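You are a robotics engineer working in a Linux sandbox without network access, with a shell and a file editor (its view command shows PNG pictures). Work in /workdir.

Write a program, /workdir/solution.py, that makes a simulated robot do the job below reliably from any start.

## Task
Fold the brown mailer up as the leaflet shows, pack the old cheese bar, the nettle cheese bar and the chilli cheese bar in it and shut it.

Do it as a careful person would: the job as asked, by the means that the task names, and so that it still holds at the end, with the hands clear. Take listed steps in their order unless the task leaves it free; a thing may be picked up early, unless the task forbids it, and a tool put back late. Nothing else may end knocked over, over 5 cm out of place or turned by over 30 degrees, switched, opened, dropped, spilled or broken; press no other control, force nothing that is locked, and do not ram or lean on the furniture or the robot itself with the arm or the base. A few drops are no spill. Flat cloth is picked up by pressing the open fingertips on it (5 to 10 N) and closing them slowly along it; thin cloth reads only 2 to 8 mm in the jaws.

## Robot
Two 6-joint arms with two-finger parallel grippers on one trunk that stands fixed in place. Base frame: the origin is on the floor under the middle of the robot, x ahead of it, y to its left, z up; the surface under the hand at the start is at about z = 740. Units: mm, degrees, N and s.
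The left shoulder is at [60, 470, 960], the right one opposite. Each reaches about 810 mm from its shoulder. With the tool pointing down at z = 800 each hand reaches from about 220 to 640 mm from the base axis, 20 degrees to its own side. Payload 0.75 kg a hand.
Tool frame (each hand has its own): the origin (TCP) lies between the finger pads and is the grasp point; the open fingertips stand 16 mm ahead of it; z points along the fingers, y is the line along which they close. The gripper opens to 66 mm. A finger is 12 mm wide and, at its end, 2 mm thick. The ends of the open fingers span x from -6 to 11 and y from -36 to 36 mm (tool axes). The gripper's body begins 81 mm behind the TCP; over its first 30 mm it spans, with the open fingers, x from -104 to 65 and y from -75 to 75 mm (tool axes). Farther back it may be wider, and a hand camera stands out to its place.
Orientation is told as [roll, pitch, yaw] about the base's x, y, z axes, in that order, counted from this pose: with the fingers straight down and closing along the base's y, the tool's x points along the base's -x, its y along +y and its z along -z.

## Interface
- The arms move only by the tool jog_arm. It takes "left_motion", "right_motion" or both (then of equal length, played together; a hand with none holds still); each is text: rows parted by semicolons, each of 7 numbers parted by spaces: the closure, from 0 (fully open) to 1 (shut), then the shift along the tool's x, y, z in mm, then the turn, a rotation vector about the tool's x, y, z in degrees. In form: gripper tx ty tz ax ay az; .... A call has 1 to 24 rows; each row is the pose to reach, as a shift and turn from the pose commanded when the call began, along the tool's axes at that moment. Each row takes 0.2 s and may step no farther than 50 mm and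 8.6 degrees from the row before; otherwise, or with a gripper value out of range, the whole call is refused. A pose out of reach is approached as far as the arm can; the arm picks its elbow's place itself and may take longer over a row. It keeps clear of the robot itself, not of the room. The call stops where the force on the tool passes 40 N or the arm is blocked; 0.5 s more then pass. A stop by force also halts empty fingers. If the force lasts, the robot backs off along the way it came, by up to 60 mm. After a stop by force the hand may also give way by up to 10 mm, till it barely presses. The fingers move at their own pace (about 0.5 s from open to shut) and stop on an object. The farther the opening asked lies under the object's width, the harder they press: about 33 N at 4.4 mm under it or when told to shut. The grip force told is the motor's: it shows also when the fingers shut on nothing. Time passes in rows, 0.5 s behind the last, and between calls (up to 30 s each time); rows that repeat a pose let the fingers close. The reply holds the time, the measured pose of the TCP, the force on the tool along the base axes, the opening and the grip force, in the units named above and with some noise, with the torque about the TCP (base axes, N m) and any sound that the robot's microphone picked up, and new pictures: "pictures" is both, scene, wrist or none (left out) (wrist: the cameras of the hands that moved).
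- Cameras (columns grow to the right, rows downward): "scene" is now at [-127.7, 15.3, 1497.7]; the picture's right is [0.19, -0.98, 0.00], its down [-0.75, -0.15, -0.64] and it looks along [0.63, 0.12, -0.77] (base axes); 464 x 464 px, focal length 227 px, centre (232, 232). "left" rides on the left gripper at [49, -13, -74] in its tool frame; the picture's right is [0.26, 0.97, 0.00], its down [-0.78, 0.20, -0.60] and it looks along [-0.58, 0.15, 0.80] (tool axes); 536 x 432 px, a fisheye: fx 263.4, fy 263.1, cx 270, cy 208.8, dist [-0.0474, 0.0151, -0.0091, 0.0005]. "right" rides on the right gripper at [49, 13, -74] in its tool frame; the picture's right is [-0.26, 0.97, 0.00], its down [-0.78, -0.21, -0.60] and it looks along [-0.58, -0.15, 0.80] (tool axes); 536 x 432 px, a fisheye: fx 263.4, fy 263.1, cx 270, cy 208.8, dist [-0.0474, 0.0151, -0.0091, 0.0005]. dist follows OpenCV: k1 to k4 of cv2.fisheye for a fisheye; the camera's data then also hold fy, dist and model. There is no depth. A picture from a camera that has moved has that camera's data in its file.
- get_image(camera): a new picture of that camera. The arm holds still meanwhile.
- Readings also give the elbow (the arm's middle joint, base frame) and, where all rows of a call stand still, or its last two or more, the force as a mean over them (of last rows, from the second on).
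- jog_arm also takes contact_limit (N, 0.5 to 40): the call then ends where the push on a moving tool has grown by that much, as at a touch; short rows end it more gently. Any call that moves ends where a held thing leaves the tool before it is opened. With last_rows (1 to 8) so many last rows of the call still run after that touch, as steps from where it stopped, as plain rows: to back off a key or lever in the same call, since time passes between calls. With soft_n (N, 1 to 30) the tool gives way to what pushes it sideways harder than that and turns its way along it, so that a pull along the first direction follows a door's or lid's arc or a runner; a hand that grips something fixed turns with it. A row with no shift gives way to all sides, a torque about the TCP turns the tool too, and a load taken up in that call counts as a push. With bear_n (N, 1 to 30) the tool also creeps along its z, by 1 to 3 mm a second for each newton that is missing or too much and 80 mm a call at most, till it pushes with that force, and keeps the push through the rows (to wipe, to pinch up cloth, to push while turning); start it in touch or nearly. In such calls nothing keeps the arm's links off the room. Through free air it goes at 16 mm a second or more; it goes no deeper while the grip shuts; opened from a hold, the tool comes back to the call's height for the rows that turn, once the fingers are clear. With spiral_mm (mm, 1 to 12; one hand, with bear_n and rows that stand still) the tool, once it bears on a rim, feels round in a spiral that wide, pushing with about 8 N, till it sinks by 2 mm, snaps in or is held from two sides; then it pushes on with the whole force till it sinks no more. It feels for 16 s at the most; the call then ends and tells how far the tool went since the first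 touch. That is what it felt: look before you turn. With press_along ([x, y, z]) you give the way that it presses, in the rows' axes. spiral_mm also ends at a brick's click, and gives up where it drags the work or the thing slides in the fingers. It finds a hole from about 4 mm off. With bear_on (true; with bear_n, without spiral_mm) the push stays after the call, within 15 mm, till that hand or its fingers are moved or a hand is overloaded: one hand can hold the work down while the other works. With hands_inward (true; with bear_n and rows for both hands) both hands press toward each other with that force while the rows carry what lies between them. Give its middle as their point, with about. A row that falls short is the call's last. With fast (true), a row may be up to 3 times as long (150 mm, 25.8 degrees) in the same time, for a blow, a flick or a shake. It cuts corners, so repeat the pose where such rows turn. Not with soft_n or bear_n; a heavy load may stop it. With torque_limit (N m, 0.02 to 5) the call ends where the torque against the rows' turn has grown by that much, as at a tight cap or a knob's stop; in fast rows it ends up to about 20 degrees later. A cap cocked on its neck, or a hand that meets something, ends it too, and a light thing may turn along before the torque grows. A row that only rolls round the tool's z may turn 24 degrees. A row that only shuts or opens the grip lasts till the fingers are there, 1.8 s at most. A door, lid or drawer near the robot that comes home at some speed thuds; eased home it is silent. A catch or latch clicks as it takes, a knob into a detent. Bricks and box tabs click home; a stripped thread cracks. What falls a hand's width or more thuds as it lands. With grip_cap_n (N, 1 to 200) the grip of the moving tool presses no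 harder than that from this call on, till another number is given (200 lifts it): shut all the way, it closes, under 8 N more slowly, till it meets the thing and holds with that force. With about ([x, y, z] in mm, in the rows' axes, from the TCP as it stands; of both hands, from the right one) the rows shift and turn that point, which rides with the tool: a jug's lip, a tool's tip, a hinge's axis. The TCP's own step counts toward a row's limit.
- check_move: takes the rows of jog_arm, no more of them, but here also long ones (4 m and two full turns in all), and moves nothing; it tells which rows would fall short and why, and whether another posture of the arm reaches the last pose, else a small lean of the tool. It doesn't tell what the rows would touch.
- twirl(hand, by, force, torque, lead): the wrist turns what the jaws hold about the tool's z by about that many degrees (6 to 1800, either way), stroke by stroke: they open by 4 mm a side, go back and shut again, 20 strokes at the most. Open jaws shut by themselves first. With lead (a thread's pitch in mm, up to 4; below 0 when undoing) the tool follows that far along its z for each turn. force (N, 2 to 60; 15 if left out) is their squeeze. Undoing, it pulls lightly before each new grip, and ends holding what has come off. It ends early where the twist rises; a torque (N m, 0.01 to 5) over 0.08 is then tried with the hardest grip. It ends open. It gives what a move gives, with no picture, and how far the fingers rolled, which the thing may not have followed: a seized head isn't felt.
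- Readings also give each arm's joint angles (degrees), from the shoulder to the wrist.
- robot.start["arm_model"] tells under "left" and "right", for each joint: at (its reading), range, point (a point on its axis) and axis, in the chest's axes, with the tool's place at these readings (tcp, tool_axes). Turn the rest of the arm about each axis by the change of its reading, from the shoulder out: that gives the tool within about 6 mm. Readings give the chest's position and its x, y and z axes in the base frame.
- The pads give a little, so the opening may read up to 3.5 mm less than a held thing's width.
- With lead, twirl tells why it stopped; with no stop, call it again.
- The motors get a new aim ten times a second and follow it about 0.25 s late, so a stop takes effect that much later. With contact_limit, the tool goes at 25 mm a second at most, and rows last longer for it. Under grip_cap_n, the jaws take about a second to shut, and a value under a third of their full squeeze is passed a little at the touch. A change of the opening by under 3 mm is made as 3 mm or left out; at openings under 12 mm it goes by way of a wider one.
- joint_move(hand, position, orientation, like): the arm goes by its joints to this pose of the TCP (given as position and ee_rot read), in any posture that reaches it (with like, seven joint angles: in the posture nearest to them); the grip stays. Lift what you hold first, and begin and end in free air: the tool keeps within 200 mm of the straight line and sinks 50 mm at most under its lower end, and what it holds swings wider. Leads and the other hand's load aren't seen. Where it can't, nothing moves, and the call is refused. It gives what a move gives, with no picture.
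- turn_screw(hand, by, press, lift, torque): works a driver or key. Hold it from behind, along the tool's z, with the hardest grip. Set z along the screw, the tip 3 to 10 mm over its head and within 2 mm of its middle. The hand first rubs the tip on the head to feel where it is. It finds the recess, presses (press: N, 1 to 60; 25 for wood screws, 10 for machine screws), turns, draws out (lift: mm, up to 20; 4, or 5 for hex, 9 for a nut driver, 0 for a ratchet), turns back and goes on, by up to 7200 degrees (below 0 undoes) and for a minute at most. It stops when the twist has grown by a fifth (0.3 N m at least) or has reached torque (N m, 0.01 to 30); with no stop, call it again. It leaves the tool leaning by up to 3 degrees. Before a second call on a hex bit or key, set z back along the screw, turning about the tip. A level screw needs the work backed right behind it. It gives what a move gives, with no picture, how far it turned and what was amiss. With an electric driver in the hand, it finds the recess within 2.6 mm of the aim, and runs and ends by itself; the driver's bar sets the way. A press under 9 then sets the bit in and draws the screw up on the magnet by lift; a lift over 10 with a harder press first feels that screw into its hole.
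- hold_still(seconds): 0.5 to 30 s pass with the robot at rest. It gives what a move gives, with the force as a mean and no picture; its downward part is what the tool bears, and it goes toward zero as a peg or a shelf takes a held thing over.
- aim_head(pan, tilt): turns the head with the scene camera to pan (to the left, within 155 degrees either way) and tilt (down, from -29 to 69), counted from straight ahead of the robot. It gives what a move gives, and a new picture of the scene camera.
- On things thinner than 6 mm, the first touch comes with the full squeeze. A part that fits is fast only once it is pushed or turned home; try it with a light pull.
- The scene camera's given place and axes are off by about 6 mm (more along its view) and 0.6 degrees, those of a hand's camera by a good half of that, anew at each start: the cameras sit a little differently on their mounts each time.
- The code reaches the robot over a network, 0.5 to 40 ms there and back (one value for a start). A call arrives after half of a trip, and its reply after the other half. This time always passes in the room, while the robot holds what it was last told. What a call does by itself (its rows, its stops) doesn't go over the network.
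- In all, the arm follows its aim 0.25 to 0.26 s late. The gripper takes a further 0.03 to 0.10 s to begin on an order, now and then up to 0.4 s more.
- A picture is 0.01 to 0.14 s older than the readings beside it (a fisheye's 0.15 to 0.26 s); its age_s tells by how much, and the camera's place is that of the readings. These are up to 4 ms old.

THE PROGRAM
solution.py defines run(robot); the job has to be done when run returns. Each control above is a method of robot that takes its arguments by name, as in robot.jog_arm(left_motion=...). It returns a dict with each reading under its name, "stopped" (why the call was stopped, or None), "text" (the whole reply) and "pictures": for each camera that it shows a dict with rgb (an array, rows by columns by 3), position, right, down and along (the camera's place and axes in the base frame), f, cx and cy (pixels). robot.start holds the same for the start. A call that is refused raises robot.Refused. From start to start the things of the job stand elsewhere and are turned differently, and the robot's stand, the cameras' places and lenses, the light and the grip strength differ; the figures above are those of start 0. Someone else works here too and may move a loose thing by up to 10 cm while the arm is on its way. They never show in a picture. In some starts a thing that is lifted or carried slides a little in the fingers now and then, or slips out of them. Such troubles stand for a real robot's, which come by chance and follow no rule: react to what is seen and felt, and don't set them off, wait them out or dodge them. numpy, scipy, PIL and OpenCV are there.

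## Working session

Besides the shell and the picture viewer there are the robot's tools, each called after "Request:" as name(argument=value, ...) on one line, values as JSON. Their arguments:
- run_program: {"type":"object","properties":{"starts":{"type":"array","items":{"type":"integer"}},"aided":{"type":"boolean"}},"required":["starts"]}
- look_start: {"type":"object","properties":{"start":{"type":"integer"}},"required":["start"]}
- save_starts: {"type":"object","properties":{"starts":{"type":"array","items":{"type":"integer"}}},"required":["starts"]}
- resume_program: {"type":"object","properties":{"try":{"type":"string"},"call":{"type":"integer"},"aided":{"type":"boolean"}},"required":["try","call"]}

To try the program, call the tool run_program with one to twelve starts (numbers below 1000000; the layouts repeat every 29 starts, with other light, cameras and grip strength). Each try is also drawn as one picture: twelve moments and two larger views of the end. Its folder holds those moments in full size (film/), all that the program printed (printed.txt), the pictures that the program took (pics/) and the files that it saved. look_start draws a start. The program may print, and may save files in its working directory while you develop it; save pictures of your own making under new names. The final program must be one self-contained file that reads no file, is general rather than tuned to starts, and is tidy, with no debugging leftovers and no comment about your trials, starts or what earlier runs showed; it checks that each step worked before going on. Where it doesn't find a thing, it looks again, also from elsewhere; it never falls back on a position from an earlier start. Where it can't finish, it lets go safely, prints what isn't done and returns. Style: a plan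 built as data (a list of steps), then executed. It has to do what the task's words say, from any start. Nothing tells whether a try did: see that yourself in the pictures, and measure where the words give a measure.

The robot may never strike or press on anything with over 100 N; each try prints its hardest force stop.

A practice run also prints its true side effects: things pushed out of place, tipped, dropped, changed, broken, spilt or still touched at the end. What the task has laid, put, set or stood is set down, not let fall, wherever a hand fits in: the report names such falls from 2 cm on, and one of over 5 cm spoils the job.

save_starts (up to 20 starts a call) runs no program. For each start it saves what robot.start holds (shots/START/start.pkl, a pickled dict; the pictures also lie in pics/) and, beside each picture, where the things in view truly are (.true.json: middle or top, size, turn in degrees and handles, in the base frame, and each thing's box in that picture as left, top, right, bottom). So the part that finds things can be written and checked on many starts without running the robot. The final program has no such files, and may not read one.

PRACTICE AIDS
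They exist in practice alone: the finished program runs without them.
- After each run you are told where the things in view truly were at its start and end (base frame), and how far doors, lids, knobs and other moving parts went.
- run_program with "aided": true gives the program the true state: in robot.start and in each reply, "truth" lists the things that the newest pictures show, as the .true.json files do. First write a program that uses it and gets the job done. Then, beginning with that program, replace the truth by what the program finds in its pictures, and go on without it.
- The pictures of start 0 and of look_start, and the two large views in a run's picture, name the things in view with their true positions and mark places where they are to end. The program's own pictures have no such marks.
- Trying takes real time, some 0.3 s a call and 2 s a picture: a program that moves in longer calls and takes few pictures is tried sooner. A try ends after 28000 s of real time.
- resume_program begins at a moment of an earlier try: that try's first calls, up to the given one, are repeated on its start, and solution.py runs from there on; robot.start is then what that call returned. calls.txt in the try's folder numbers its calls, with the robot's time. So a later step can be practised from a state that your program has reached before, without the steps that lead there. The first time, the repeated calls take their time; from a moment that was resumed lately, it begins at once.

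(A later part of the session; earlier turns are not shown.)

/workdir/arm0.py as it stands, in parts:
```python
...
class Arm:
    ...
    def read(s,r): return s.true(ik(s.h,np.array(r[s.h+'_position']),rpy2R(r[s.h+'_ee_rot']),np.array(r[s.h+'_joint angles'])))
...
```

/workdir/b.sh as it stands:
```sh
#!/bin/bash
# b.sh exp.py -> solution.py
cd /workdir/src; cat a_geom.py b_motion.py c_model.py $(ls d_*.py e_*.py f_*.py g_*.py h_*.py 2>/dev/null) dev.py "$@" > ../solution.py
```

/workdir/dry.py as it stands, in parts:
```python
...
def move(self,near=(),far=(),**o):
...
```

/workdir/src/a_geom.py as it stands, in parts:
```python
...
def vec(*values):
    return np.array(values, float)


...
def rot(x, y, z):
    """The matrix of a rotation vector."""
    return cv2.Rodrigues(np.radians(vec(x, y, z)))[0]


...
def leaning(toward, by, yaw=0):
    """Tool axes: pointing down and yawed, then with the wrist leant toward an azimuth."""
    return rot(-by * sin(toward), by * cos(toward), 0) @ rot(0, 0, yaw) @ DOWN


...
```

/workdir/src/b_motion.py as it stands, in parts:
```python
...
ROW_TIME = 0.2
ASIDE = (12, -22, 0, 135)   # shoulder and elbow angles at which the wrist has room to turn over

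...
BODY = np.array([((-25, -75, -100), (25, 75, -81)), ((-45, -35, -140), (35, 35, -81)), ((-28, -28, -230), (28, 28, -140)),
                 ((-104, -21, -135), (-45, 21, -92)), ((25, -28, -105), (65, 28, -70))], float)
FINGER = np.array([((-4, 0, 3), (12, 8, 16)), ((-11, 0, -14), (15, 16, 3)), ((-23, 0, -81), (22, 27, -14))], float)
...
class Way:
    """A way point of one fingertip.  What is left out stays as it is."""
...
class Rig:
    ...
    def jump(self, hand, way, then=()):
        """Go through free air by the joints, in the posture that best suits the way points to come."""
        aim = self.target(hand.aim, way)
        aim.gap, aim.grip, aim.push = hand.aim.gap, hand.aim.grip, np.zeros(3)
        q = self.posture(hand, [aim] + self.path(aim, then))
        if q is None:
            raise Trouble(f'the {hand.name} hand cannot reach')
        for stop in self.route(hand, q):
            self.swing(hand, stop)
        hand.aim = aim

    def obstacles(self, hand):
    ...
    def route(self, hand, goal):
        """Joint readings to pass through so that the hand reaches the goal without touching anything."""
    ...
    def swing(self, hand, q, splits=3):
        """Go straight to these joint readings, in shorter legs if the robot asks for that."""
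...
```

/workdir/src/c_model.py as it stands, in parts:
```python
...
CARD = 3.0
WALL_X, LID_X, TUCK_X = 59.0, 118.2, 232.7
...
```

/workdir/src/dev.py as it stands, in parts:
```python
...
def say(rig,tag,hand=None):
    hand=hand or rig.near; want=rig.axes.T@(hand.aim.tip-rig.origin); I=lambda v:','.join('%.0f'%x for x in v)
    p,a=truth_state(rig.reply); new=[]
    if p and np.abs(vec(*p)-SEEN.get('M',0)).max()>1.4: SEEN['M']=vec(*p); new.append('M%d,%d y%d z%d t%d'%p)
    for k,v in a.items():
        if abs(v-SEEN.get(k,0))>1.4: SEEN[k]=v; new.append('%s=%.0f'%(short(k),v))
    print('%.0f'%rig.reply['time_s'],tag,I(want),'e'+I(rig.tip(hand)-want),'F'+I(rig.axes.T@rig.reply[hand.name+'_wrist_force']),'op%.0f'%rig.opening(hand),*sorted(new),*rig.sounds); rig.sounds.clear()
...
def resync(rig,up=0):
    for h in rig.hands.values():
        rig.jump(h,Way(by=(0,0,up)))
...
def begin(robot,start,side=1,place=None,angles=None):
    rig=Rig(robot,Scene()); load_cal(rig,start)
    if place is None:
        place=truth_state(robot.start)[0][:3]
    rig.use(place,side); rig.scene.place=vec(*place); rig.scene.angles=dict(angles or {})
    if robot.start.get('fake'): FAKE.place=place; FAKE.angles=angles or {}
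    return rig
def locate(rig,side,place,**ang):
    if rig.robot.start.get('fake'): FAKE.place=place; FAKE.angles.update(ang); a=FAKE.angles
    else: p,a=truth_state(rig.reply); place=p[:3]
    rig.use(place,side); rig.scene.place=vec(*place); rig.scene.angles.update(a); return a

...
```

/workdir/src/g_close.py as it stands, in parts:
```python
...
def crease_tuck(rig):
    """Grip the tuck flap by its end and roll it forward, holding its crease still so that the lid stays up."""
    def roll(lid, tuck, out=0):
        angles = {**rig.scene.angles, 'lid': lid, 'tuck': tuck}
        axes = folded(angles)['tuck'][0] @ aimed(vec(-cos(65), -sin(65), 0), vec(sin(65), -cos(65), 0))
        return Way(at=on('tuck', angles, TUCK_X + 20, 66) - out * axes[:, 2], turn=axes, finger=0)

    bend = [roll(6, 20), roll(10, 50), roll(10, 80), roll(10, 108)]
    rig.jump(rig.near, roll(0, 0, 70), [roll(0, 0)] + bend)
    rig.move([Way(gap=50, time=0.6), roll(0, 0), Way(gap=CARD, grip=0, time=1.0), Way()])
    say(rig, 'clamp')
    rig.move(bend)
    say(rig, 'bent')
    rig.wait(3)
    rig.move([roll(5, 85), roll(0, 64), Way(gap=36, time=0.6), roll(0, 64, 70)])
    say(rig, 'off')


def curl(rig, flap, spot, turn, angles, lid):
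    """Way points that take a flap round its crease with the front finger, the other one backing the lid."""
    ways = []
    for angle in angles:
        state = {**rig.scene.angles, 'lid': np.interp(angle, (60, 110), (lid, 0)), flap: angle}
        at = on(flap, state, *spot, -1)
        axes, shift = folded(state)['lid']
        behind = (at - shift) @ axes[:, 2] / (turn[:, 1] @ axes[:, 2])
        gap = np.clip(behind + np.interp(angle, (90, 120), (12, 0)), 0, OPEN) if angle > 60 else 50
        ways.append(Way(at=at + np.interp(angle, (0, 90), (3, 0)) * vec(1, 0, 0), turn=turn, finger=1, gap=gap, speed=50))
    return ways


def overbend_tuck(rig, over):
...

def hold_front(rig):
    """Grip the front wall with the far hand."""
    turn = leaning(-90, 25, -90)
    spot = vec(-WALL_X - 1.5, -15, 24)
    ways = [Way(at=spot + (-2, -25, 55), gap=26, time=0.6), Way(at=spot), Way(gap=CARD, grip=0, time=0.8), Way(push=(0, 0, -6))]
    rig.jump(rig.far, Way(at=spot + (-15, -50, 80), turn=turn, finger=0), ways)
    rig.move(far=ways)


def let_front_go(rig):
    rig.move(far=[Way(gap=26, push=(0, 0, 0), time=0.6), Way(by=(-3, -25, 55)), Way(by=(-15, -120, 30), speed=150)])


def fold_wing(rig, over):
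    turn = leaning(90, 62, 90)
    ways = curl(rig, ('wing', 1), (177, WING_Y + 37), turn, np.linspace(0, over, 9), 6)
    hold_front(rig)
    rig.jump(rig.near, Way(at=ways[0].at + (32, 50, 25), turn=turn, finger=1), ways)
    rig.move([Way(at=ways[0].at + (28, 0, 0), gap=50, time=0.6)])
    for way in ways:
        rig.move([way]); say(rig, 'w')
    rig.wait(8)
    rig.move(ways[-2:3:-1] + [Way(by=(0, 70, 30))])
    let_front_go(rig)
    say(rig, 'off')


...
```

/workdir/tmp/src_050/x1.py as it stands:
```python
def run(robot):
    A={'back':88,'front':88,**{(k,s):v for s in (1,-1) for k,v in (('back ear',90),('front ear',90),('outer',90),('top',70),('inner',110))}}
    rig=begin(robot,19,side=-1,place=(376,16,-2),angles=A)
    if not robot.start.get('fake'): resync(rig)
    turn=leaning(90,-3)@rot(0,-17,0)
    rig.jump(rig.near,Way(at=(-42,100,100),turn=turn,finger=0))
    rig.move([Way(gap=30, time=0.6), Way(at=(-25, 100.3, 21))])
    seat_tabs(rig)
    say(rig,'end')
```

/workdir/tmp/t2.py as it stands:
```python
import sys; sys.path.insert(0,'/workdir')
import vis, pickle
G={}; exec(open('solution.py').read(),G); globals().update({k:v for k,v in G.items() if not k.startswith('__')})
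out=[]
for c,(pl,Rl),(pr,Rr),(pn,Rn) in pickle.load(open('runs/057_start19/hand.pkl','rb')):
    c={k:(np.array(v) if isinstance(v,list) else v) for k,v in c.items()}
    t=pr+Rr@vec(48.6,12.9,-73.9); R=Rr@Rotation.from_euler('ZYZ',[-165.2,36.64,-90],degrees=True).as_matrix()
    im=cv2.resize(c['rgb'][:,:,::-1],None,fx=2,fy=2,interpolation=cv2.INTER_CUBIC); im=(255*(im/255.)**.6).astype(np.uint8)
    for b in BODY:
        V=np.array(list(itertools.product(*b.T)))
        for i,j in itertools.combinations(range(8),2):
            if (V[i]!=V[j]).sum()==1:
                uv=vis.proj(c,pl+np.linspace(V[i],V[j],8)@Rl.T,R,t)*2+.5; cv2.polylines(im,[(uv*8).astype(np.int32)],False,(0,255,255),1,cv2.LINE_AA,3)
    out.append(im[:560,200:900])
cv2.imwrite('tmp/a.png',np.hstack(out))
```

Request:
run_program(starts=[19], aided=true)

```text
start 19: the program ran to its end; ended at 7 s after 7 calls; force stops 0; side effects: none; picture: runs/057_start19/film.png
truly, at the start (base frame, mm): brown mailer middle [370.0, 39.0, 741.0], turned -95.0 degrees; old cheese bar middle [411.0, 369.0, 749.0], turned -141.0 degrees; brown mailer inside top [374.0, 39.0, 743.0], turned -95.0 degrees; nettle cheese bar middle [654.0, 180.0, 749.0], turned -92.0 degrees; chilli cheese bar middle [436.0, -393.0, 749.0], turned 121.0 degrees; brown mailer left inner wall middle [387.0, 236.0, 741.0], turned to 0.0 degrees (shut 90.0, open 0.0); brown mailer left wall top middle [384.0, 204.0, 741.0], turned to 0.0 degrees (shut 90.0, open 0.0); brown mailer left outer wall middle [382.0, 172.0, 741.0], turned to -0.0 degrees (shut 90.0, open 0.0); brown mailer left back ear middle [468.0, 157.0, 741.0], turned to 0.0 degrees (shut 90.0, open 0.0); brown mailer left front ear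 middle [294.0, 172.0, 741.0], turned to -0.0 degrees (shut 90.0, open 0.0); brown mailer right wall top middle [356.0, -126.0, 741.0], turned to 0.0 degrees (shut 90.0, open 0.0); brown mailer right inner wall middle [353.0, -158.0, 741.0], turned to 0.0 degrees (shut 90.0, open 0.0); brown mailer right outer wall middle [359.0, -93.0, 741.0], turned to -0.0 degrees (shut 90.0, open 0.0); brown mailer right front ear middle [272.0, -79.0, 741.0], turned to -0.0 degrees (shut 90.0, open 0.0); brown mailer left lid wing middle [556.0, 137.0, 741.0], turned to 0.0 degrees (shut 90.0, open 0.0); brown mailer right back ear middle [446.0, -94.0, 741.0], turned to 0.0 degrees (shut 90.0, open 0.0)
truly, at the end (base frame, mm): brown mailer middle [370.0, 39.0, 741.0], turned -95.0 degrees; old cheese bar middle [411.0, 369.0, 749.0], turned -141.0 degrees; brown mailer inside top [374.0, 39.0, 743.0], turned -95.0 degrees; nettle cheese bar middle [654.0, 180.0, 749.0], turned -92.0 degrees; chilli cheese bar middle [436.0, -393.0, 749.0], turned 121.0 degrees; brown mailer left wall top middle [384.0, 204.0, 741.0], turned to 0.0 degrees (shut 90.0, open 0.0); brown mailer left outer wall middle [382.0, 172.0, 741.0], turned to -0.0 degrees (shut 90.0, open 0.0); brown mailer left inner wall middle [387.0, 236.0, 741.0], turned to 0.0 degrees (shut 90.0, open 0.0); brown mailer left front ear middle [294.0, 172.0, 741.0], turned to -0.0 degrees (shut 90.0, open 0.0); brown mailer left back ear middle [468.0, 157.0, 741.0], turned to 0.0 degrees (shut 90.0, open 0.0); brown mailer right outer wall middle [359.0, -93.0, 741.0], turned to -0.0 degrees (shut 90.0, open 0.0); brown mailer back wall middle [458.0, 31.0, 741.0], turned to -0.0 degrees (shut 90.0, open 0.0); brown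 mailer right back ear middle [446.0, -94.0, 741.0], turned to 0.0 degrees (shut 90.0, open 0.0); brown mailer right wall top middle [356.0, -126.0, 741.0], turned to 0.0 degrees (shut 90.0, open 0.0); brown mailer front wall middle [282.0, 47.0, 741.0], turned to 0.0 degrees (shut 90.0, open 0.0); brown mailer right front ear middle [272.0, -79.0, 741.0], turned to -0.0 degrees (shut 90.0, open 0.0)
truly, parts that move: brown mailer left inner wall turns from 90 (shut) to 0 (open) degrees: 0 at the start, 0 to 0 on the way, 0 at the end; brown mailer left wall top turns from 90 (shut) to 0 (open) degrees: 0 at the start, 0 to 0 on the way, 0 at the end; brown mailer left outer wall turns from 90 (shut) to 0 (open) degrees: -0 at the start, -0 to -0 on the way, -0 at the end; brown mailer left back ear turns from 90 (shut) to 0 (open) degrees: 0 at the start, 0 to 0 on the way, 0 at the end; brown mailer left front ear turns from 90 (shut) to 0 (open) degrees: -0 at the start, -0 to -0 on the way, -0 at the end; brown mailer right wall top turns from 90 (shut) to 0 (open) degrees: 0 at the start, 0 to 0 on the way, 0 at the end; brown mailer right inner wall turns from 90 (shut) to 0 (open) degrees: 0 at the start, 0 to 0 on the way, 0 at the end; brown mailer right outer wall turns from 90 (shut) to 0 (open) degrees: -0 at the start, -0 to -0 on the way, -0 at the end
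```

```bash
cd /workdir && sed -i 's/056_start/057_start/' tmp/t2.py && python3 tmp/t2.py
```

```text
(no output)
```

View /workdir/tmp/a.png

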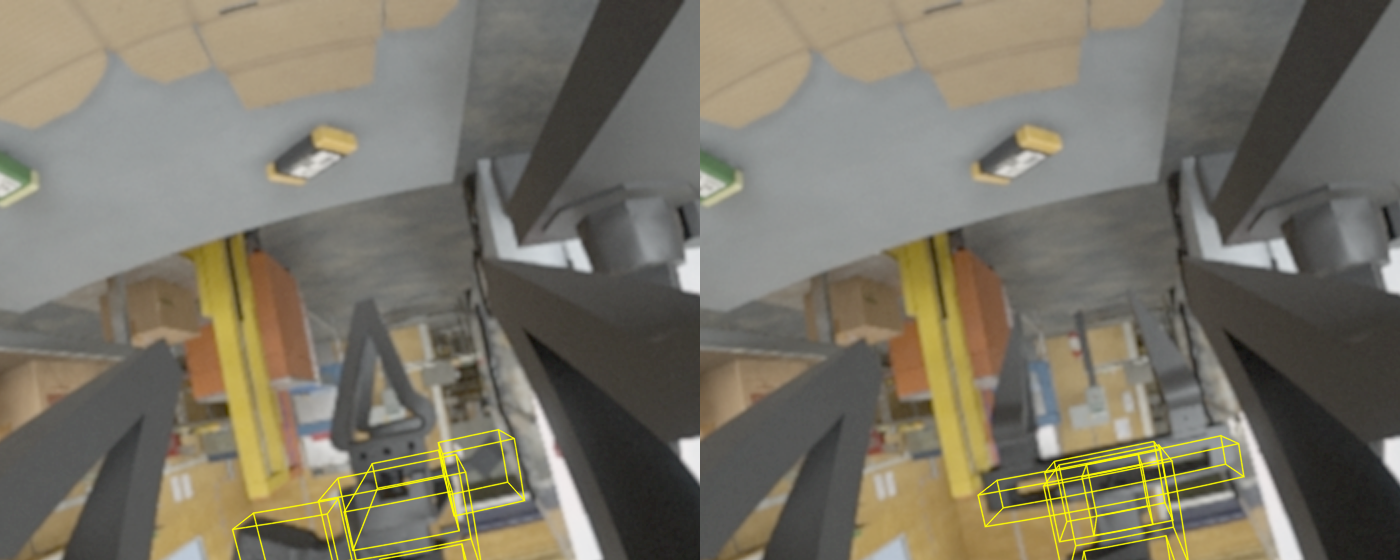

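```bash
cd /workdir && sed -i 's/im\[:560,200:900\]/cv2.resize(im[380:800,380:800],None,fx=1.6,fy=1.6)/' tmp/t2.py && python3 tmp/t2.py
```

```text
(no output)
```

View /workdir/tmp/a.png

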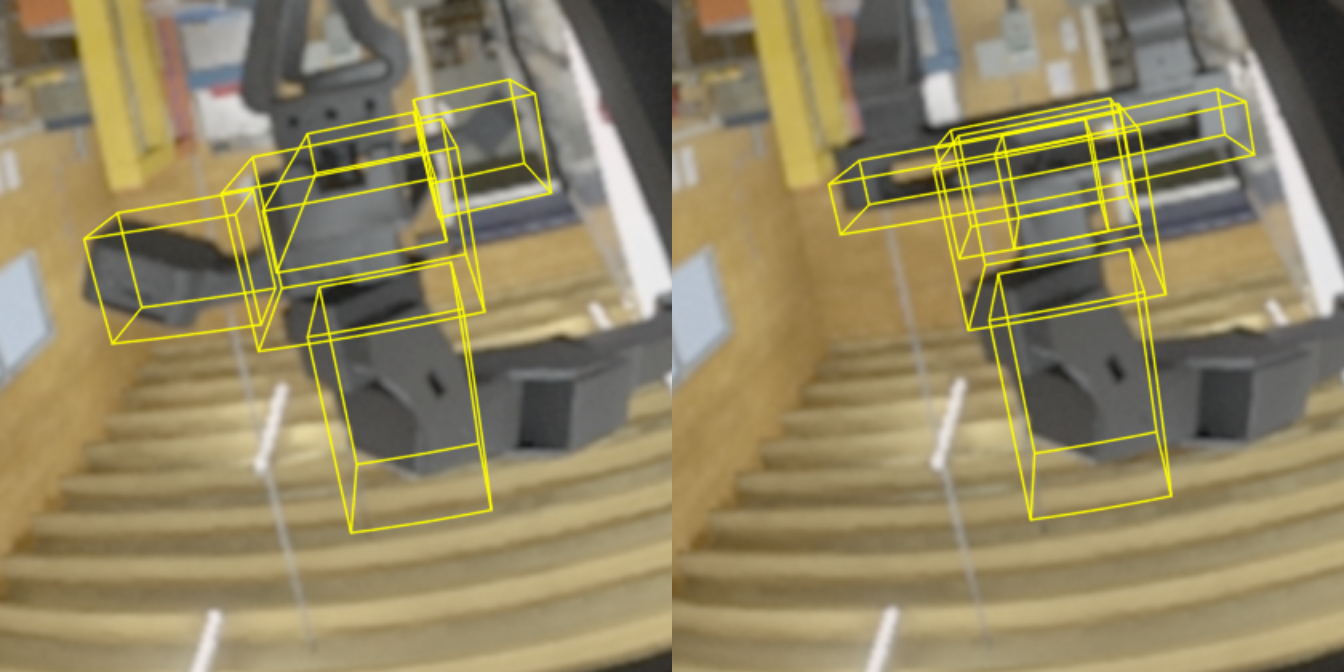

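```bash
cd /workdir && python3 - <<'EOF'
import re
p='src/b_motion.py'; s=open(p).read()
s=s.replace('''        for stop in self.route(hand, q):
            self.swing(hand, stop)
''','''        for stop in self.route(hand, q):
            for leg in np.linspace(hand.q, stop, 2 + int(np.abs(stop - hand.q).max() / LEG))[1:]:
                self.swing(hand, leg)
''')
s=s.replace('''ASIDE = (''','''LEG = 45.0                  # a longer move by the joints may stray from the straight way
ASIDE = (''')
s=s.replace("((-104, -21, -135), (-45, 21, -92))","((-110, -21, -135), (-45, 21, -92))")
open(p,'w').write(s)
EOF
./b.sh x1.py
```

```text
(no output)
```

Request:
resume_program(try="runs/050_start19", call=177, aided=true)

```text
start 19: the program ran to its end; ended at 566 s after 56 calls; force stops 0; side effects: none; picture: runs/058_start19/film.png
truly, at the start (base frame, mm): brown mailer middle [370.0, 39.0, 741.0], turned -95.0 degrees; old cheese bar middle [411.0, 369.0, 749.0], turned -141.0 degrees; brown mailer inside top [374.0, 39.0, 743.0], turned -95.0 degrees; nettle cheese bar middle [654.0, 180.0, 749.0], turned -92.0 degrees; chilli cheese bar middle [436.0, -393.0, 749.0], turned 121.0 degrees; brown mailer left inner wall middle [387.0, 236.0, 741.0], turned to 0.0 degrees (shut 90.0, open 0.0); brown mailer left wall top middle [384.0, 204.0, 741.0], turned to 0.0 degrees (shut 90.0, open 0.0); brown mailer left outer wall middle [382.0, 172.0, 741.0], turned to -0.0 degrees (shut 90.0, open 0.0); brown mailer left back ear middle [468.0, 157.0, 741.0], turned to 0.0 degrees (shut 90.0, open 0.0); brown mailer left front ear middle [294.0, 172.0, 741.0], turned to -0.0 degrees (shut 90.0, open 0.0); brown mailer right wall top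 middle [356.0, -126.0, 741.0], turned to 0.0 degrees (shut 90.0, open 0.0); brown mailer right inner wall middle [353.0, -158.0, 741.0], turned to 0.0 degrees (shut 90.0, open 0.0); brown mailer right outer wall middle [359.0, -93.0, 741.0], turned to -0.0 degrees (shut 90.0, open 0.0); brown mailer right front ear middle [272.0, -79.0, 741.0], turned to -0.0 degrees (shut 90.0, open 0.0); brown mailer left lid wing middle [556.0, 137.0, 741.0], turned to 0.0 degrees (shut 90.0, open 0.0); brown mailer right back ear middle [446.0, -94.0, 741.0], turned to 0.0 degrees (shut 90.0, open 0.0)
truly, at the end (base frame, mm): brown mailer middle [379.0, 21.0, 741.0], turned -92.0 degrees; old cheese bar middle [379.0, -39.0, 752.0], turned 0.0 degrees; brown mailer inside top [383.0, 20.0, 743.0], turned -92.0 degrees; nettle cheese bar middle [393.0, 79.0, 752.0], turned -5.0 degrees; chilli cheese bar middle [380.0, 21.0, 752.0], turned -2.0 degrees; brown mailer right lid wing middle [434.0, -95.0, 859.0], turned to 1.4 degrees (shut 90.0, open 0.0); brown mailer right wall top middle [375.0, -79.0, 801.0], turned to 87.0 degrees (shut 90.0, open 0.0); brown mailer left lid wing middle [444.0, 132.0, 859.0], turned to 0.1 degrees (shut 90.0, open 0.0); brown mailer left wall top middle [383.0, 121.0, 801.0], turned to 87.9 degrees (shut 90.0, open 0.0); brown mailer right outer wall middle [375.0, -83.0, 771.0], turned to 89.5 degrees (shut 90.0, open 0.0); brown mailer right inner wall middle [375.0, -76.0, 772.0], turned to 92.3 degrees (shut 90.0, open 0.0); brown mailer left front ear middle [350.0, 122.0, 770.0], turned to 89.5 degrees (shut 90.0, open 0.0); brown mailer left outer wall middle [383.0, 124.0, 771.0], turned to 89.5 degrees (shut 90.0, open 0.0); brown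 mailer left inner wall middle [383.0, 117.0, 772.0], turned to 91.4 degrees (shut 90.0, open 0.0); brown mailer left back ear middle [416.0, 119.0, 770.0], turned to 89.5 degrees (shut 90.0, open 0.0); brown mailer lid middle [439.0, 18.0, 858.0], turned to 0.3 degrees (shut 90.0, open 0.0)
truly, parts that move: brown mailer left inner wall turns from 90 (shut) to 0 (open) degrees: 0 at the start, 0 to 91.4 on the way, 91.4 at the end; brown mailer left wall top turns from 90 (shut) to 0 (open) degrees: 0 at the start, 0 to 87.9 on the way, 87.9 at the end; brown mailer left outer wall turns from 90 (shut) to 0 (open) degrees: -0 at the start, -0 to 89.5 on the way, 89.5 at the end; brown mailer left back ear turns from 90 (shut) to 0 (open) degrees: 0 at the start, 0 to 89.5 on the way, 89.5 at the end; brown mailer left front ear turns from 90 (shut) to 0 (open) degrees: -0 at the start, -0 to 89.5 on the way, 89.5 at the end; brown mailer right wall top turns from 90 (shut) to 0 (open) degrees: 0 at the start, 0 to 87 on the way, 87 at the end; brown mailer right inner wall turns from 90 (shut) to 0 (open) degrees: 0 at the start, 0 to 92.3 on the way, 92.3 at the end; brown mailer right outer wall turns from 90 (shut) to 0 (open) degrees: -0 at the start, -0 to 89.5 on the way, 89.5 at the end
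old left (array([ 411.,  369., -141.]), 16, 180)
466 grip 2,-0,6 e1,-1,-1 F-0,-0,2 op46 Lbe=90 Li=91 Lo=90 Lt=88 M377,20 y-2 z741 t0 Ri=92 Ro=90 Rt=87 f=89
478 down 6,-34,8 e-0,-1,1 F1,-2,2 op46 Lfe=90 b=89
487 off -19,200,120 e0,-1,2 F6,-6,-2 op0
nettle far left (array([654., 180., -72.]), 46, 0)
497 grip 7,-0,6 e2,2,4 F0,2,3 op46
506 moved 7,-0,65 e1,-2,-1 F3,7,-4 op66
nettle left (array([500., 300., -72.]), 16, 180)
519 grip 2,-0,6 e0,-0,0 F-0,1,5 op46
533 down 6,34,8 e-0,-0,1 F-1,-1,6 op46
541 off -19,200,120 e-0,-2,3 F5,-5,-2 op0 M379,21 y-2 z741 t0
chilli right (array([ 436., -393.,  121.]), 16, 180)
549 grip 2,-0,6 e0,0,-1 F-0,-0,4 op46
560 down 6,0,8 e-1,-0,1 F-2,3,5 op46
566 off -19,200,120 e3,0,-1 F5,-7,-2 op54
```

```bash
cd /workdir && tail -n 2 runs/058_start19/calls.txt && cp src/x1.py tmp/x1_pack.py && cat > src/x1.py <<'EOF'
EXPECT={'off':{}}
def run(robot):
    A={'back':89,'front':89,**{(k,s):v for s in (1,-1) for k,v in (('back ear',90),('front ear',90),('outer',90),('top',88),('inner',92))}}
    P=(379,21,-2)
    rig=begin(robot,19,side=1,place=P,angles=A); sc=rig.scene; fake=robot.start.get('fake')
    if not fake: resync(rig)
    else: rig.jump(rig.far,Way(at=(-19,-200,120),turn=leaning(180,16,180),finger=0))
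    rig.jump(rig.far,Way(at=(-30,-260,120)))
    crease_tuck(rig)
    locate(rig,1,P,tuck=64)
    overbend_tuck(rig,165)
    locate(rig,1,P,tuck=100)
    fold_wing(rig,148)
    if fake: FAKE.angles['wing',1]=90
    locate(rig,-1,P)
    fold_wing(rig,148)
EOF
./b.sh x1.py && python3 dry.py
```

```text
232 562.9 s jog_arm
233 565.9 s jog_arm
   clamp      t=13 #62  | l reach440 q4[75,80] q5[58,65] q6[58,59]
   bent       t=18 #72 l.f-/t:-3 | l reach426 q4[83,146] q5[46,87] q6[-110,50]
   off        t=24 #81  | l reach347 q4[124,146] q5[53,83] q6[-104,-44]
   over       t=36 #131 l.f+/t:-13 | l reach502 q4[32,36] q5[50,61] q6[101,107]
   off        t=46 #137 l.f+/t:-13 | l reach499 q4[32,36] q5[50,60] q6[101,106]
   w          t=64 #219 r.rail/t:-5 l.f+/Lw:-3 | r reach456 q4[23,25] q5[26,31] q6[129,131] l reach463 q4[72,78] q5[61,66] q6[47,52]
   w          t=65 #220  | l reach430 q4[79,79] q5[60,60] q6[45,46]
   w          t=66 #221  | l reach420 q4[80,81] q5[59,59] q6[44,45]
   w          t=67 #222  | l reach412 q4[82,82] q5[58,58] q6[43,43]
   w          t=68 #223  | l reach407 q4[83,84] q5[57,57] q6[43,43]
   w          t=68 #224  | l reach411 q4[84,84] q5[56,56] q6[43,44]
   w          t=69 #225  | l reach415 q4[84,85] q5[55,55] q6[44,45]
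   w          t=70 #226  | l reach420 q4[85,85] q5[54,54] q6[45,46]
   w          t=71 #227 l.rail/Lw:10 l.motor/Lw:10 | l reach427 q4[85,85] q5[53,54] q6[46,47]
   off        t=85 #240 r.rail/t:-4 | l reach424 q4[76,85] q5[54,63] q6[43,46] r reach456 q4[23,31] q5[26,31] q6[115,131]
   w          t=98 #298 l.rail/t:-5 l.rail/Lw:-4 r.f-/Rw:-4 | l reach427 q4[29,33] q5[30,36] q6[107,110] r reach445 q4[81,87] q5[51,55] q6[51,55]
   w          t=99 #299 l.rail/Lw:-0 | r reach414 q4[88,89] q5[50,50] q6[49,50]
   w          t=100 #300 l.rail/Lw:-0 | r reach405 q4[90,91] q5[49,50] q6[47,48]
   w          t=100 #301 l.rail/Lw:-0 | r reach399 q4[92,93] q5[48,49] q6[46,47]
   w          t=101 #302 l.rail/Lw:-0 | r reach397 q4[93,94] q5[47,48] q6[46,46]
   w          t=102 #303 l.rail/Lw:-0 | r reach403 q4[94,94] q5[46,47] q6[47,48]
   w          t=103 #304 l.rail/Lw:-0 | r reach409 q4[94,95] q5[45,45] q6[48,49]
   w          t=104 #305 l.rail/Lw:-0 | r reach416 q4[95,95] q5[44,45] q6[49,50]
   w          t=105 #306 l.rail/Lw:-0 r.rail/Rw:10 r.motor/Rw:10 | r reach424 q4[94,94] q5[44,44] q6[51,51]
   off        t=119 #319 l.rail/Lw:-4 l.rail/t:-4 | r reach420 q4[86,95] q5[44,53] q6[46,51] l reach427 q4[29,34] q5[30,37] q6[94,110]
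```

```bash
cd /workdir && python3 dry.py 62 72 131 298 >/dev/null
```

```text
(no output)
```

View /workdir/tmp/a.png

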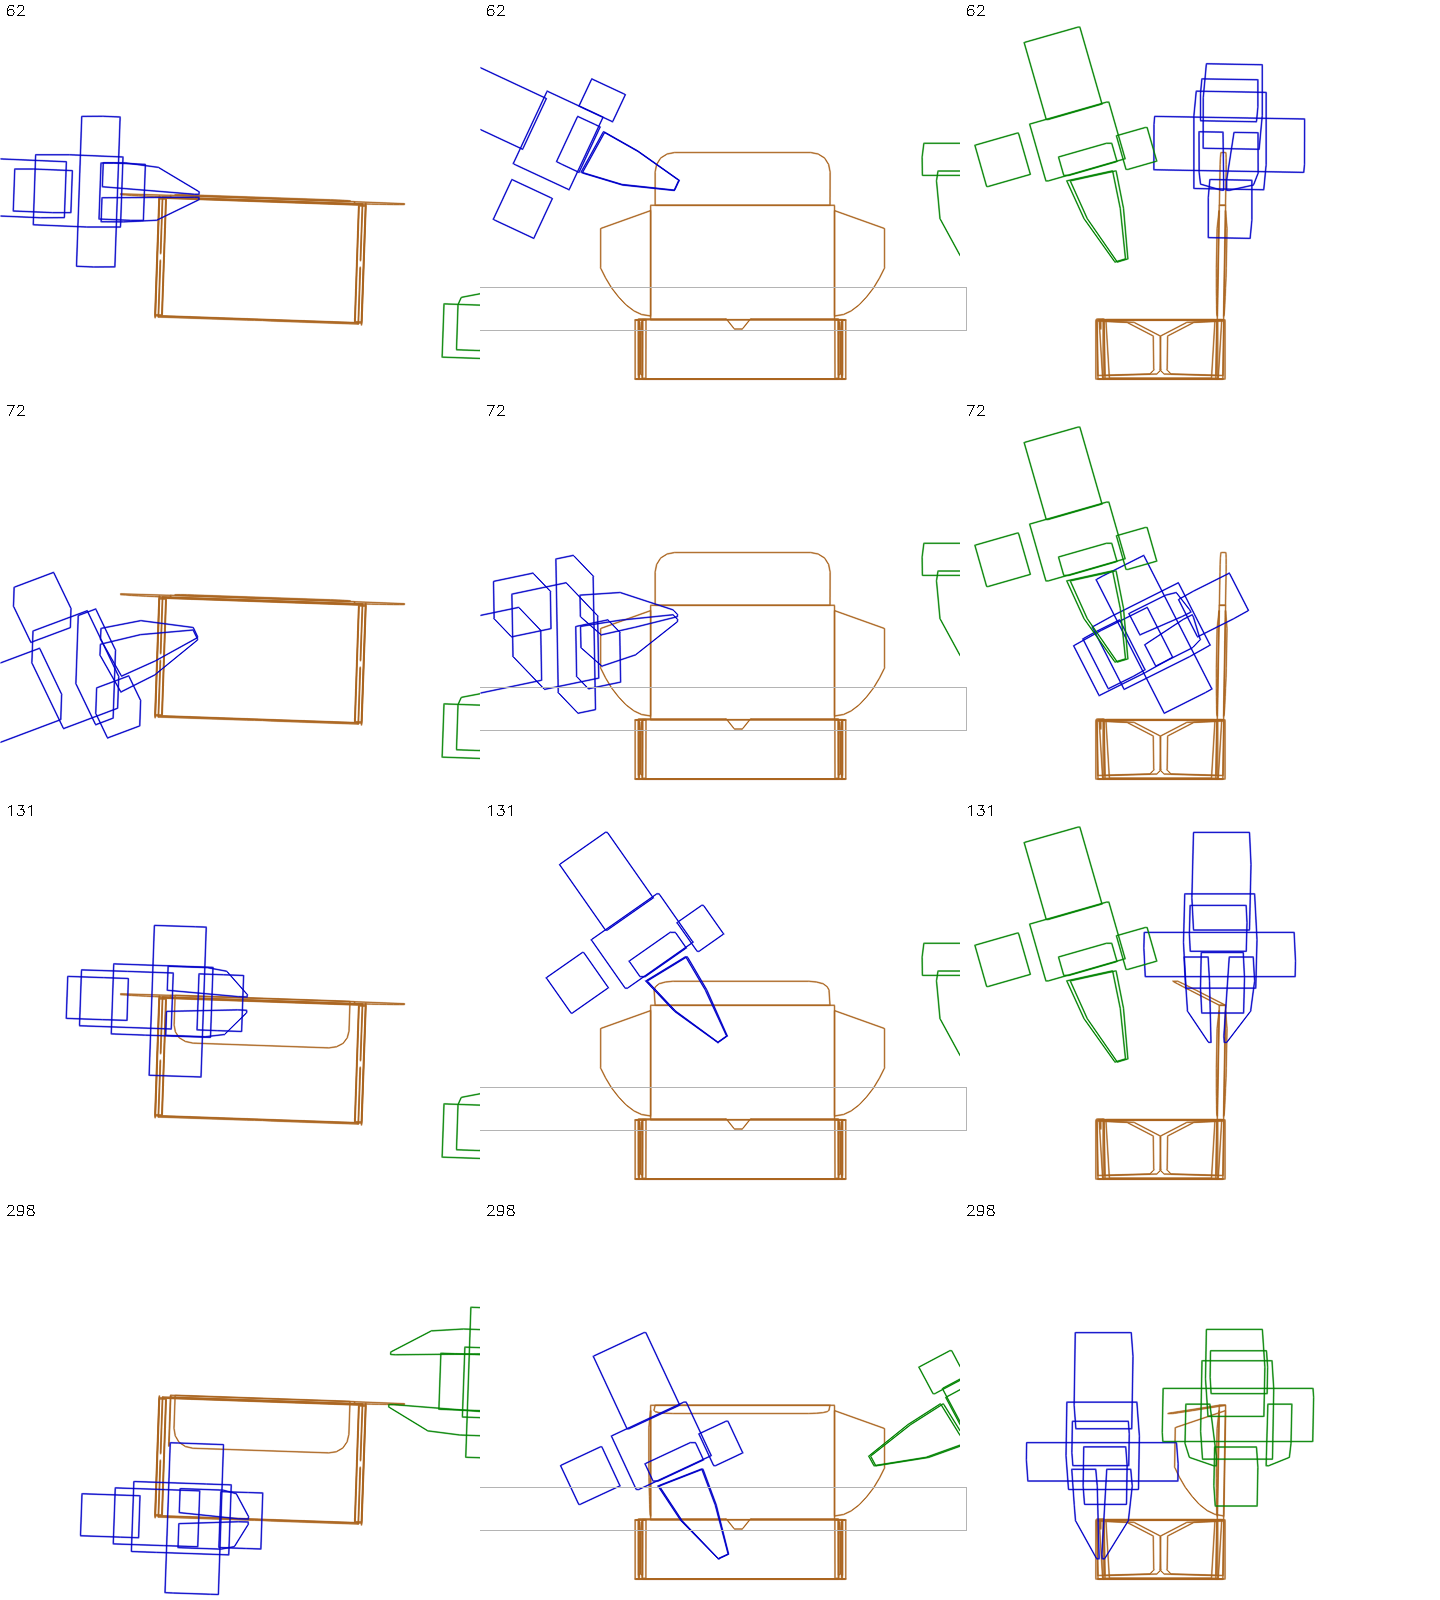

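```bash
cd /workdir && python3 - <<'EOF'
p='src/g_close.py'; s=open(p).read()
a=s.index('def hold_front'); b=s.index('def fold_wing')
s=s[:a]+'''def hold_front(rig):
    """Grip the front wall with the far hand."""
    turn = rot(0, -6, 0) @ leaning(-90, 22, -90)
    spot = vec(-WALL_X - 0.5, 25, 32)
    ways = [Way(at=spot + (-3, -12, 42), gap=26, time=0.6), Way(at=spot), Way(gap=CARD, grip=0, time=0.8), Way(push=(0, 0, -8))]
    rig.jump(rig.far, Way(at=spot + (-22, -25, 55), turn=turn, finger=0), ways)
    rig.move(far=ways)


def let_front_go(rig):
    rig.move(far=[Way(gap=26, push=(0, 0, 0), time=0.6), Way(by=(-3, -12, 42)), Way(by=(-25, -15, 15)), Way(by=(0, -180, 30), speed=150)])


'''+s[b:]
open(p,'w').write(s)
EOF
cat > src/x1.py <<'EOF'
def run(robot):
    A={'back':89,'front':89,**{(k,s):v for s in (1,-1) for k,v in (('back ear',90),('front ear',90),('outer',90),('top',88),('inner',92))}}
    P=(379,21,-2)
    rig=begin(robot,19,side=1,place=P,angles=A); sc=rig.scene; fake=robot.start.get('fake')
    if not fake: resync(rig)
    else: rig.jump(rig.far,Way(at=(-19,-200,120),turn=leaning(180,16,180),finger=0))
    rig.jump(rig.far,Way(at=(-30,-260,120)))
    crease_tuck(rig)
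    locate(rig,1,P,tuck=64)
    fold_wing(rig,148)
    if fake: FAKE.angles['wing',1]=90
    locate(rig,-1,P)
    fold_wing(rig,148)
    if fake: FAKE.angles['wing',-1]=90
    locate(rig,1,P)
    rig.jump(rig.far,Way(at=(-30,-260,120)))
    overbend_tuck(rig,165)
EOF
./b.sh x1.py && python3 dry.py | cut -c1-150 | grep -v "^   w .*#[0-9]*  |"
```

```text
   clamp      t=13 #62  | l reach440 q4[75,80] q5[58,65] q6[58,59]
   bent       t=18 #72 l.f-/t:-3 | l reach426 q4[83,146] q5[46,87] q6[-110,50]
   off        t=24 #81  | l reach347 q4[124,146] q5[53,83] q6[-104,-44]
   w          t=44 #171 l.f+/Lw:-3 | r reach491 q4[6,7] q5[30,34] q6[148,150] l reach463 q4[72,78] q5[61,66] q6[47,51]
   w          t=51 #179 l.rail/Lw:10 l.motor/Lw:10 | l reach427 q4[85,85] q5[53,54] q6[46,47]
   off        t=66 #194  | l reach424 q4[76,85] q5[54,63] q6[43,46] r reach491 q4[5,18] q5[26,34] q6[127,152]
   w          t=78 #244 r.f-/Rw:-4 | l reach456 q4[13,14] q5[30,34] q6[128,130] r reach445 q4[81,87] q5[51,55] q6[51,55]
   w          t=85 #252 r.rail/Rw:10 r.motor/Rw:10 | r reach424 q4[94,94] q5[44,44] q6[51,51]
   off        t=100 #267  | r reach420 q4[86,95] q5[44,53] q6[46,51] l reach456 q4[12,26] q5[30,34] q6[100,131]
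   over       t=109 #309 l.f+/t:-13 | l reach502 q4[32,36] q5[50,61] q6[101,107]
   off        t=120 #315 l.f+/t:-13 | l reach499 q4[32,36] q5[50,60] q6[101,106]
```

Request:
resume_program(try="runs/058_start19", call=233, aided=true)

```text
start 19: the program ran to its end; ended at 688 s after 64 calls; force stops 0; side effects: none; picture: runs/059_start19/film.png
truly, at the start (base frame, mm): brown mailer middle [370.0, 39.0, 741.0], turned -95.0 degrees; old cheese bar middle [411.0, 369.0, 749.0], turned -141.0 degrees; brown mailer inside top [374.0, 39.0, 743.0], turned -95.0 degrees; nettle cheese bar middle [654.0, 180.0, 749.0], turned -92.0 degrees; chilli cheese bar middle [436.0, -393.0, 749.0], turned 121.0 degrees; brown mailer left inner wall middle [387.0, 236.0, 741.0], turned to 0.0 degrees (shut 90.0, open 0.0); brown mailer left wall top middle [384.0, 204.0, 741.0], turned to 0.0 degrees (shut 90.0, open 0.0); brown mailer left outer wall middle [382.0, 172.0, 741.0], turned to -0.0 degrees (shut 90.0, open 0.0); brown mailer left back ear middle [468.0, 157.0, 741.0], turned to 0.0 degrees (shut 90.0, open 0.0); brown mailer left front ear middle [294.0, 172.0, 741.0], turned to -0.0 degrees (shut 90.0, open 0.0); brown mailer right wall top middle [356.0, -126.0, 741.0], turned to 0.0 degrees (shut 90.0, open 0.0); brown mailer right inner wall middle [353.0, -158.0, 741.0], turned to 0.0 degrees (shut 90.0, open 0.0); brown mailer right outer wall middle [359.0, -93.0, 741.0], turned to -0.0 degrees (shut 90.0, open 0.0); brown mailer right front ear middle [272.0, -79.0, 741.0], turned to -0.0 degrees (shut 90.0, open 0.0); brown mailer left lid wing middle [556.0, 137.0, 741.0], turned to 0.0 degrees (shut 90.0, open 0.0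); brown mailer right back ear middle [446.0, -94.0, 741.0], turned to 0.0 degrees (shut 90.0, open 0.0)
truly, at the end (base frame, mm): brown mailer middle [381.0, 23.0, 741.0], turned -91.0 degrees; old cheese bar middle [378.0, -36.0, 752.0], turned 0.0 degrees; brown mailer inside top [385.0, 23.0, 743.0], turned -91.0 degrees; nettle cheese bar middle [390.0, 82.0, 752.0], turned -5.0 degrees; chilli cheese bar middle [379.0, 24.0, 752.0], turned -2.0 degrees; brown mailer tuck flap middle [416.0, 22.0, 913.0], turned to 94.4 degrees (shut 90.0, open 0.0); brown mailer left lid wing middle [440.0, 135.0, 859.0], turned to 9.8 degrees (shut 90.0, open 0.0); brown mailer lid middle [441.0, 21.0, 858.0], turned to -0.2 degrees (shut 90.0, open 0.0); brown mailer right lid wing middle [435.0, -92.0, 859.0], turned to 8.9 degrees (shut 90.0, open 0.0); brown mailer right wall top middle [378.0, -77.0, 801.0], turned to 87.0 degrees (shut 90.0, open 0.0); brown mailer left wall top middle [384.0, 123.0, 801.0], turned to 87.9 degrees (shut 90.0, open 0.0); brown mailer right outer wall middle [378.0, -81.0, 771.0], turned to 89.5 degrees (shut 90.0, open 0.0); brown mailer right inner wall middle [378.0, -74.0, 772.0], turned to 92.3 degrees (shut 90.0, open 0.0); brown mailer left back ear middle [417.0, 122.0, 770.0], turned to 89.5 degrees (shut 90.0, open 0.0); brown mailer left inner wall middle [383.0, 119.0, 772.0], turned to 91.4 degrees (shut 90.0, open 0.0); brown mailer left outer wall middle [384.0, 126.0, 771.0], turned to 89.5 degrees (shut 90.0, open 0.0)
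truly, parts that move: brown mailer left inner wall turns from 90 (shut) to 0 (open) degrees: 0 at the start, 0 to 91.4 on the way, 91.4 at the end; brown mailer left wall top turns from 90 (shut) to 0 (open) degrees: 0 at the start, 0 to 87.9 on the way, 87.9 at the end; brown mailer left outer wall turns from 90 (shut) to 0 (open) degrees: -0 at the start, -0 to 89.5 on the way, 89.5 at the end; brown mailer left back ear turns from 90 (shut) to 0 (open) degrees: 0 at the start, 0 to 89.5 on the way, 89.5 at the end; brown mailer left front ear turns from 90 (shut) to 0 (open) degrees: -0 at the start, -0 to 89.5 on the way, 89.5 at the end; brown mailer right wall top turns from 90 (shut) to 0 (open) degrees: 0 at the start, 0 to 87 on the way, 87 at the end; brown mailer right inner wall turns from 90 (shut) to 0 (open) degrees: 0 at the start, 0 to 92.3 on the way, 92.3 at the end; brown mailer right outer wall turns from 90 (shut) to 0 (open) degrees: -0 at the start, -0 to 89.5 on the way, 89.5 at the end
579 clamp 62,66,195 e-0,-1,1 F-4,2,1 op2 Lbe=90 Li=91 Lo=90 Lt=88 M379,21 y-2 z741 t0 Ro=90 Rt=87 b=89
583 bent 24,66,165 e-2,-1,0 F-5,2,4 op2 Lfe=90 M390,20 y-3 z744 t3 b=91 f=89 l=9 t=102
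591 off 18,129,198 e-0,-1,2 F7,-3,-5 op36 M389,22 y-2 z741 t0 l=1 t=57
608 w 60,129,119 e1,-0,-0 F9,-3,-3 op50 Lw=3 M389,23 y-2 z744 t2 Ri=92 f=88
609 w 48,128,118 e3,1,1 F9,-2,-3 op50 Lw=8 l=4
610 w 36,123,118 e7,5,1 F10,0,-4 op50 Lw=14 l=6
611 w 27,115,117 e9,8,1 F11,1,-3 op50 Lw=22 M389,23 y-2 z746 t4
612 w 22,105,117 e12,11,1 F10,2,-4 op50 Lw=26 f=89 l=8
613 w 22,93,119 e15,14,2 F-4,8,4 op49 M389,23 y-2 z748 t6
614 w 26,81,120 e15,14,1 F-4,7,3 op40 Lw=22
615 w 31,70,120 e15,14,1 F-5,9,4 op31 Lw=23
616 w 39,62,120 e12,12,1 F-5,6,4 op23
631 off 22,175,147 e-2,-1,-1 F7,-1,-4 op49 Lw=10 M384,31 y2 z741 t0 l=0
645 w 60,129,119 e1,1,-2 F9,-2,-6 op50 M383,30 y2 z743 t1 Rw=3 f=88
646 w 48,128,118 e4,2,-2 F10,-3,-4 op50 Rw=8 l=4
647 w 36,123,118 e8,6,-2 F9,-0,-4 op50 Rw=13 l=6
648 w 27,115,117 e10,10,-2 F9,-0,-5 op50 M383,30 y2 z744 t3 Rw=20
649 w 22,105,117 e13,13,-1 F10,-0,-4 op50 M383,30 y2 z746 t4 Rw=23
650 w 22,93,119 e15,12,2 F-3,7,4 op50 M383,30 y2 z747 t6 Rw=21 f=90 l=8
651 w 26,81,120 e17,12,2 F-4,7,3 op40
652 w 31,70,120 e16,12,2 F-4,7,4 op31 Rw=23
652 w 39,62,120 e13,10,2 F-5,6,4 op23 l=6
668 off 22,175,147 e-1,0,-1 F6,-2,-5 op49 M380,23 y-1 z741 t0 Rw=9 l=0
677 over 50,20,141 e3,-3,10 F-6,4,6 op11 t=163
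688 off 24,50,228 e-0,-0,-3 F2,-2,-3 op49 t=94
```

```bash
cd /workdir && python3 - <<'EOF'
p='src/g_close.py'; s=open(p).read()
s=s.replace('''    bend = [roll(6, 20), roll(10, 50), roll(10, 80), roll(10, 108)]
''','''    bend = [roll(-8, 20), roll(-18, 50), roll(-28, 80), roll(-34, 108)]
''')
s=s.replace("roll(5, 85), roll(0, 64), Way(gap=36, time=0.6), roll(0, 64, 70)])","roll(-24, 85), roll(-15, 60), Way(gap=36, time=0.6), roll(-15, 60, 70)])")
s=s.replace('''        state = {**rig.scene.angles, 'lid': np.interp(angle, (60, 110), (lid, 0)), flap: angle}''',
'''        state = {**rig.scene.angles, flap: angle}
        state['lid'] = state.get('lid', 0) + np.interp(angle, (0, 20, 60, 110), (0, lid, lid, 0))''')
s=s.replace("np.linspace(0, over, 9), 6)\n    hold_front(rig)\n","np.linspace(0, over, 9), 7)\n")
s=s.replace("    let_front_go(rig)\n    say","    say")
open(p,'w').write(s)
EOF
cat > src/x1.py <<'EOF'
def run(robot):
    A={'back':89,'front':89,**{(k,s):v for s in (1,-1) for k,v in (('back ear',90),('front ear',90),('outer',90),('top',88),('inner',92))}}
    P=(379,21,-2)
    rig=begin(robot,19,side=1,place=P,angles=A); sc=rig.scene; fake=robot.start.get('fake')
    if not fake: resync(rig)
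    else: rig.jump(rig.far,Way(at=(-19,-200,120),turn=leaning(180,16,180),finger=0))
    hold_front(rig)
    crease_tuck(rig)
    locate(rig,1,P,tuck=60,lid=-15)
    fold_wing(rig,152); let_front_go(rig)
    if fake: FAKE.angles['wing',1]=90
    locate(rig,-1,P)
    hold_front(rig); fold_wing(rig,152); let_front_go(rig); say(rig,'end')
EOF
./b.sh x1.py && python3 dry.py | cut -c1-150 | grep -v "^   w .*#[0-9]*  |"
```

```text
   clamp      t=24 #108  | r reach491 q4[6,7] q5[30,34] q6[148,150] l reach440 q4[75,80] q5[58,65] q6[58,59]
   bent       t=27 #115 l.f+/Lw:-10 l.f+/t:-7 l.rail/Lw:9 l.motor/Lw:9 | l reach437 q4[82,130] q5[47,57] q6[-53,52]
   off        t=33 #122 l.f+/t:-7 l.f+/l:-4 l.f+/Lw:-4 | l reach394 q4[104,127] q5[47,54] q6[-44,-8]
   w          t=39 #150 l.f+/Lw:-5 | l reach484 q4[71,76] q5[62,67] q6[50,54]
   w          t=45 #156 l.f-/Lw:-4 | l reach431 q4[82,82] q5[55,56] q6[48,48]
   w          t=46 #157 l.f-/Lw:-7 l.f-/l:-4 | l reach437 q4[82,83] q5[55,55] q6[49,49]
   w          t=47 #158 l.f-/Lw:-8 l.f-/l:-5 l.rail/Lw:11 l.motor/Lw:11 | l reach444 q4[82,83] q5[54,54] q6[50,50]
   off        t=58 #165 l.f-/Lw:-7 l.f-/l:-4 | l reach440 q4[74,83] q5[54,64] q6[46,50]
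   w          t=74 #231 r.f-/Rw:-5 | r reach491 q4[5,85] q5[26,56] q6[53,152] l reach456 q4[13,14] q5[30,34] q6[128,130]
   w          t=79 #237 r.f+/Rw:-4 | r reach424 q4[91,91] q5[46,46] q6[52,53]
   w          t=80 #238 r.f+/Rw:-7 r.f+/l:-4 | r reach431 q4[91,91] q5[45,45] q6[53,54]
   w          t=81 #239 r.f+/Rw:-8 r.f+/l:-5 r.rail/Rw:11 r.motor/Rw:11 | r reach439 q4[91,91] q5[44,45] q6[54,55]
   off        t=92 #246 r.f+/Rw:-7 r.f+/l:-4 | r reach435 q4[84,91] q5[45,54] q6[50,54]
   end        t=96 #254  | l reach456 q4[12,26] q5[30,34] q6[100,131]
```

```bash
cd /workdir && sed -i "s/    turn = leaning(90, 62, 90)/    turn = rot(0, -rig.scene.angles['lid'], 0) @ leaning(90, 62, 90)/" src/g_close.py && ./b.sh x1.py && python3 dry.py | cut -c1-150 | grep -v "^   w .*#[0-9]*  |"
```

```text
   clamp      t=24 #108  | r reach491 q4[6,7] q5[30,34] q6[148,150] l reach440 q4[75,80] q5[58,65] q6[58,59]
   bent       t=27 #115 l.f+/Lw:-10 l.f+/t:-7 l.rail/Lw:9 l.motor/Lw:9 | l reach437 q4[82,130] q5[47,57] q6[-53,52]
   off        t=33 #122 l.f+/t:-7 l.f+/l:-4 l.f+/Lw:-4 | l reach394 q4[104,127] q5[47,54] q6[-44,-8]
   w          t=40 #150 l.f+/Lw:-6 | l reach508 q4[67,71] q5[69,75] q6[67,72]
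   w          t=47 #158 l.rail/Lw:8 l.motor/Lw:8 | l reach466 q4[77,77] q5[62,62] q6[67,68]
   off        t=58 #165  | l reach463 q4[70,77] q5[62,71] q6[63,67]
   w          t=74 #231 r.f-/Rw:-6 | r reach491 q4[5,79] q5[26,64] q6[71,152] l reach456 q4[13,14] q5[30,34] q6[128,130]
   w          t=81 #239 r.rail/Rw:8 r.motor/Rw:8 | r reach460 q4[84,84] q5[52,52] q6[73,73]
   off        t=92 #246  | r reach456 q4[78,84] q5[52,61] q6[68,73]
   end        t=96 #254  | l reach456 q4[12,26] q5[30,34] q6[100,131]
```

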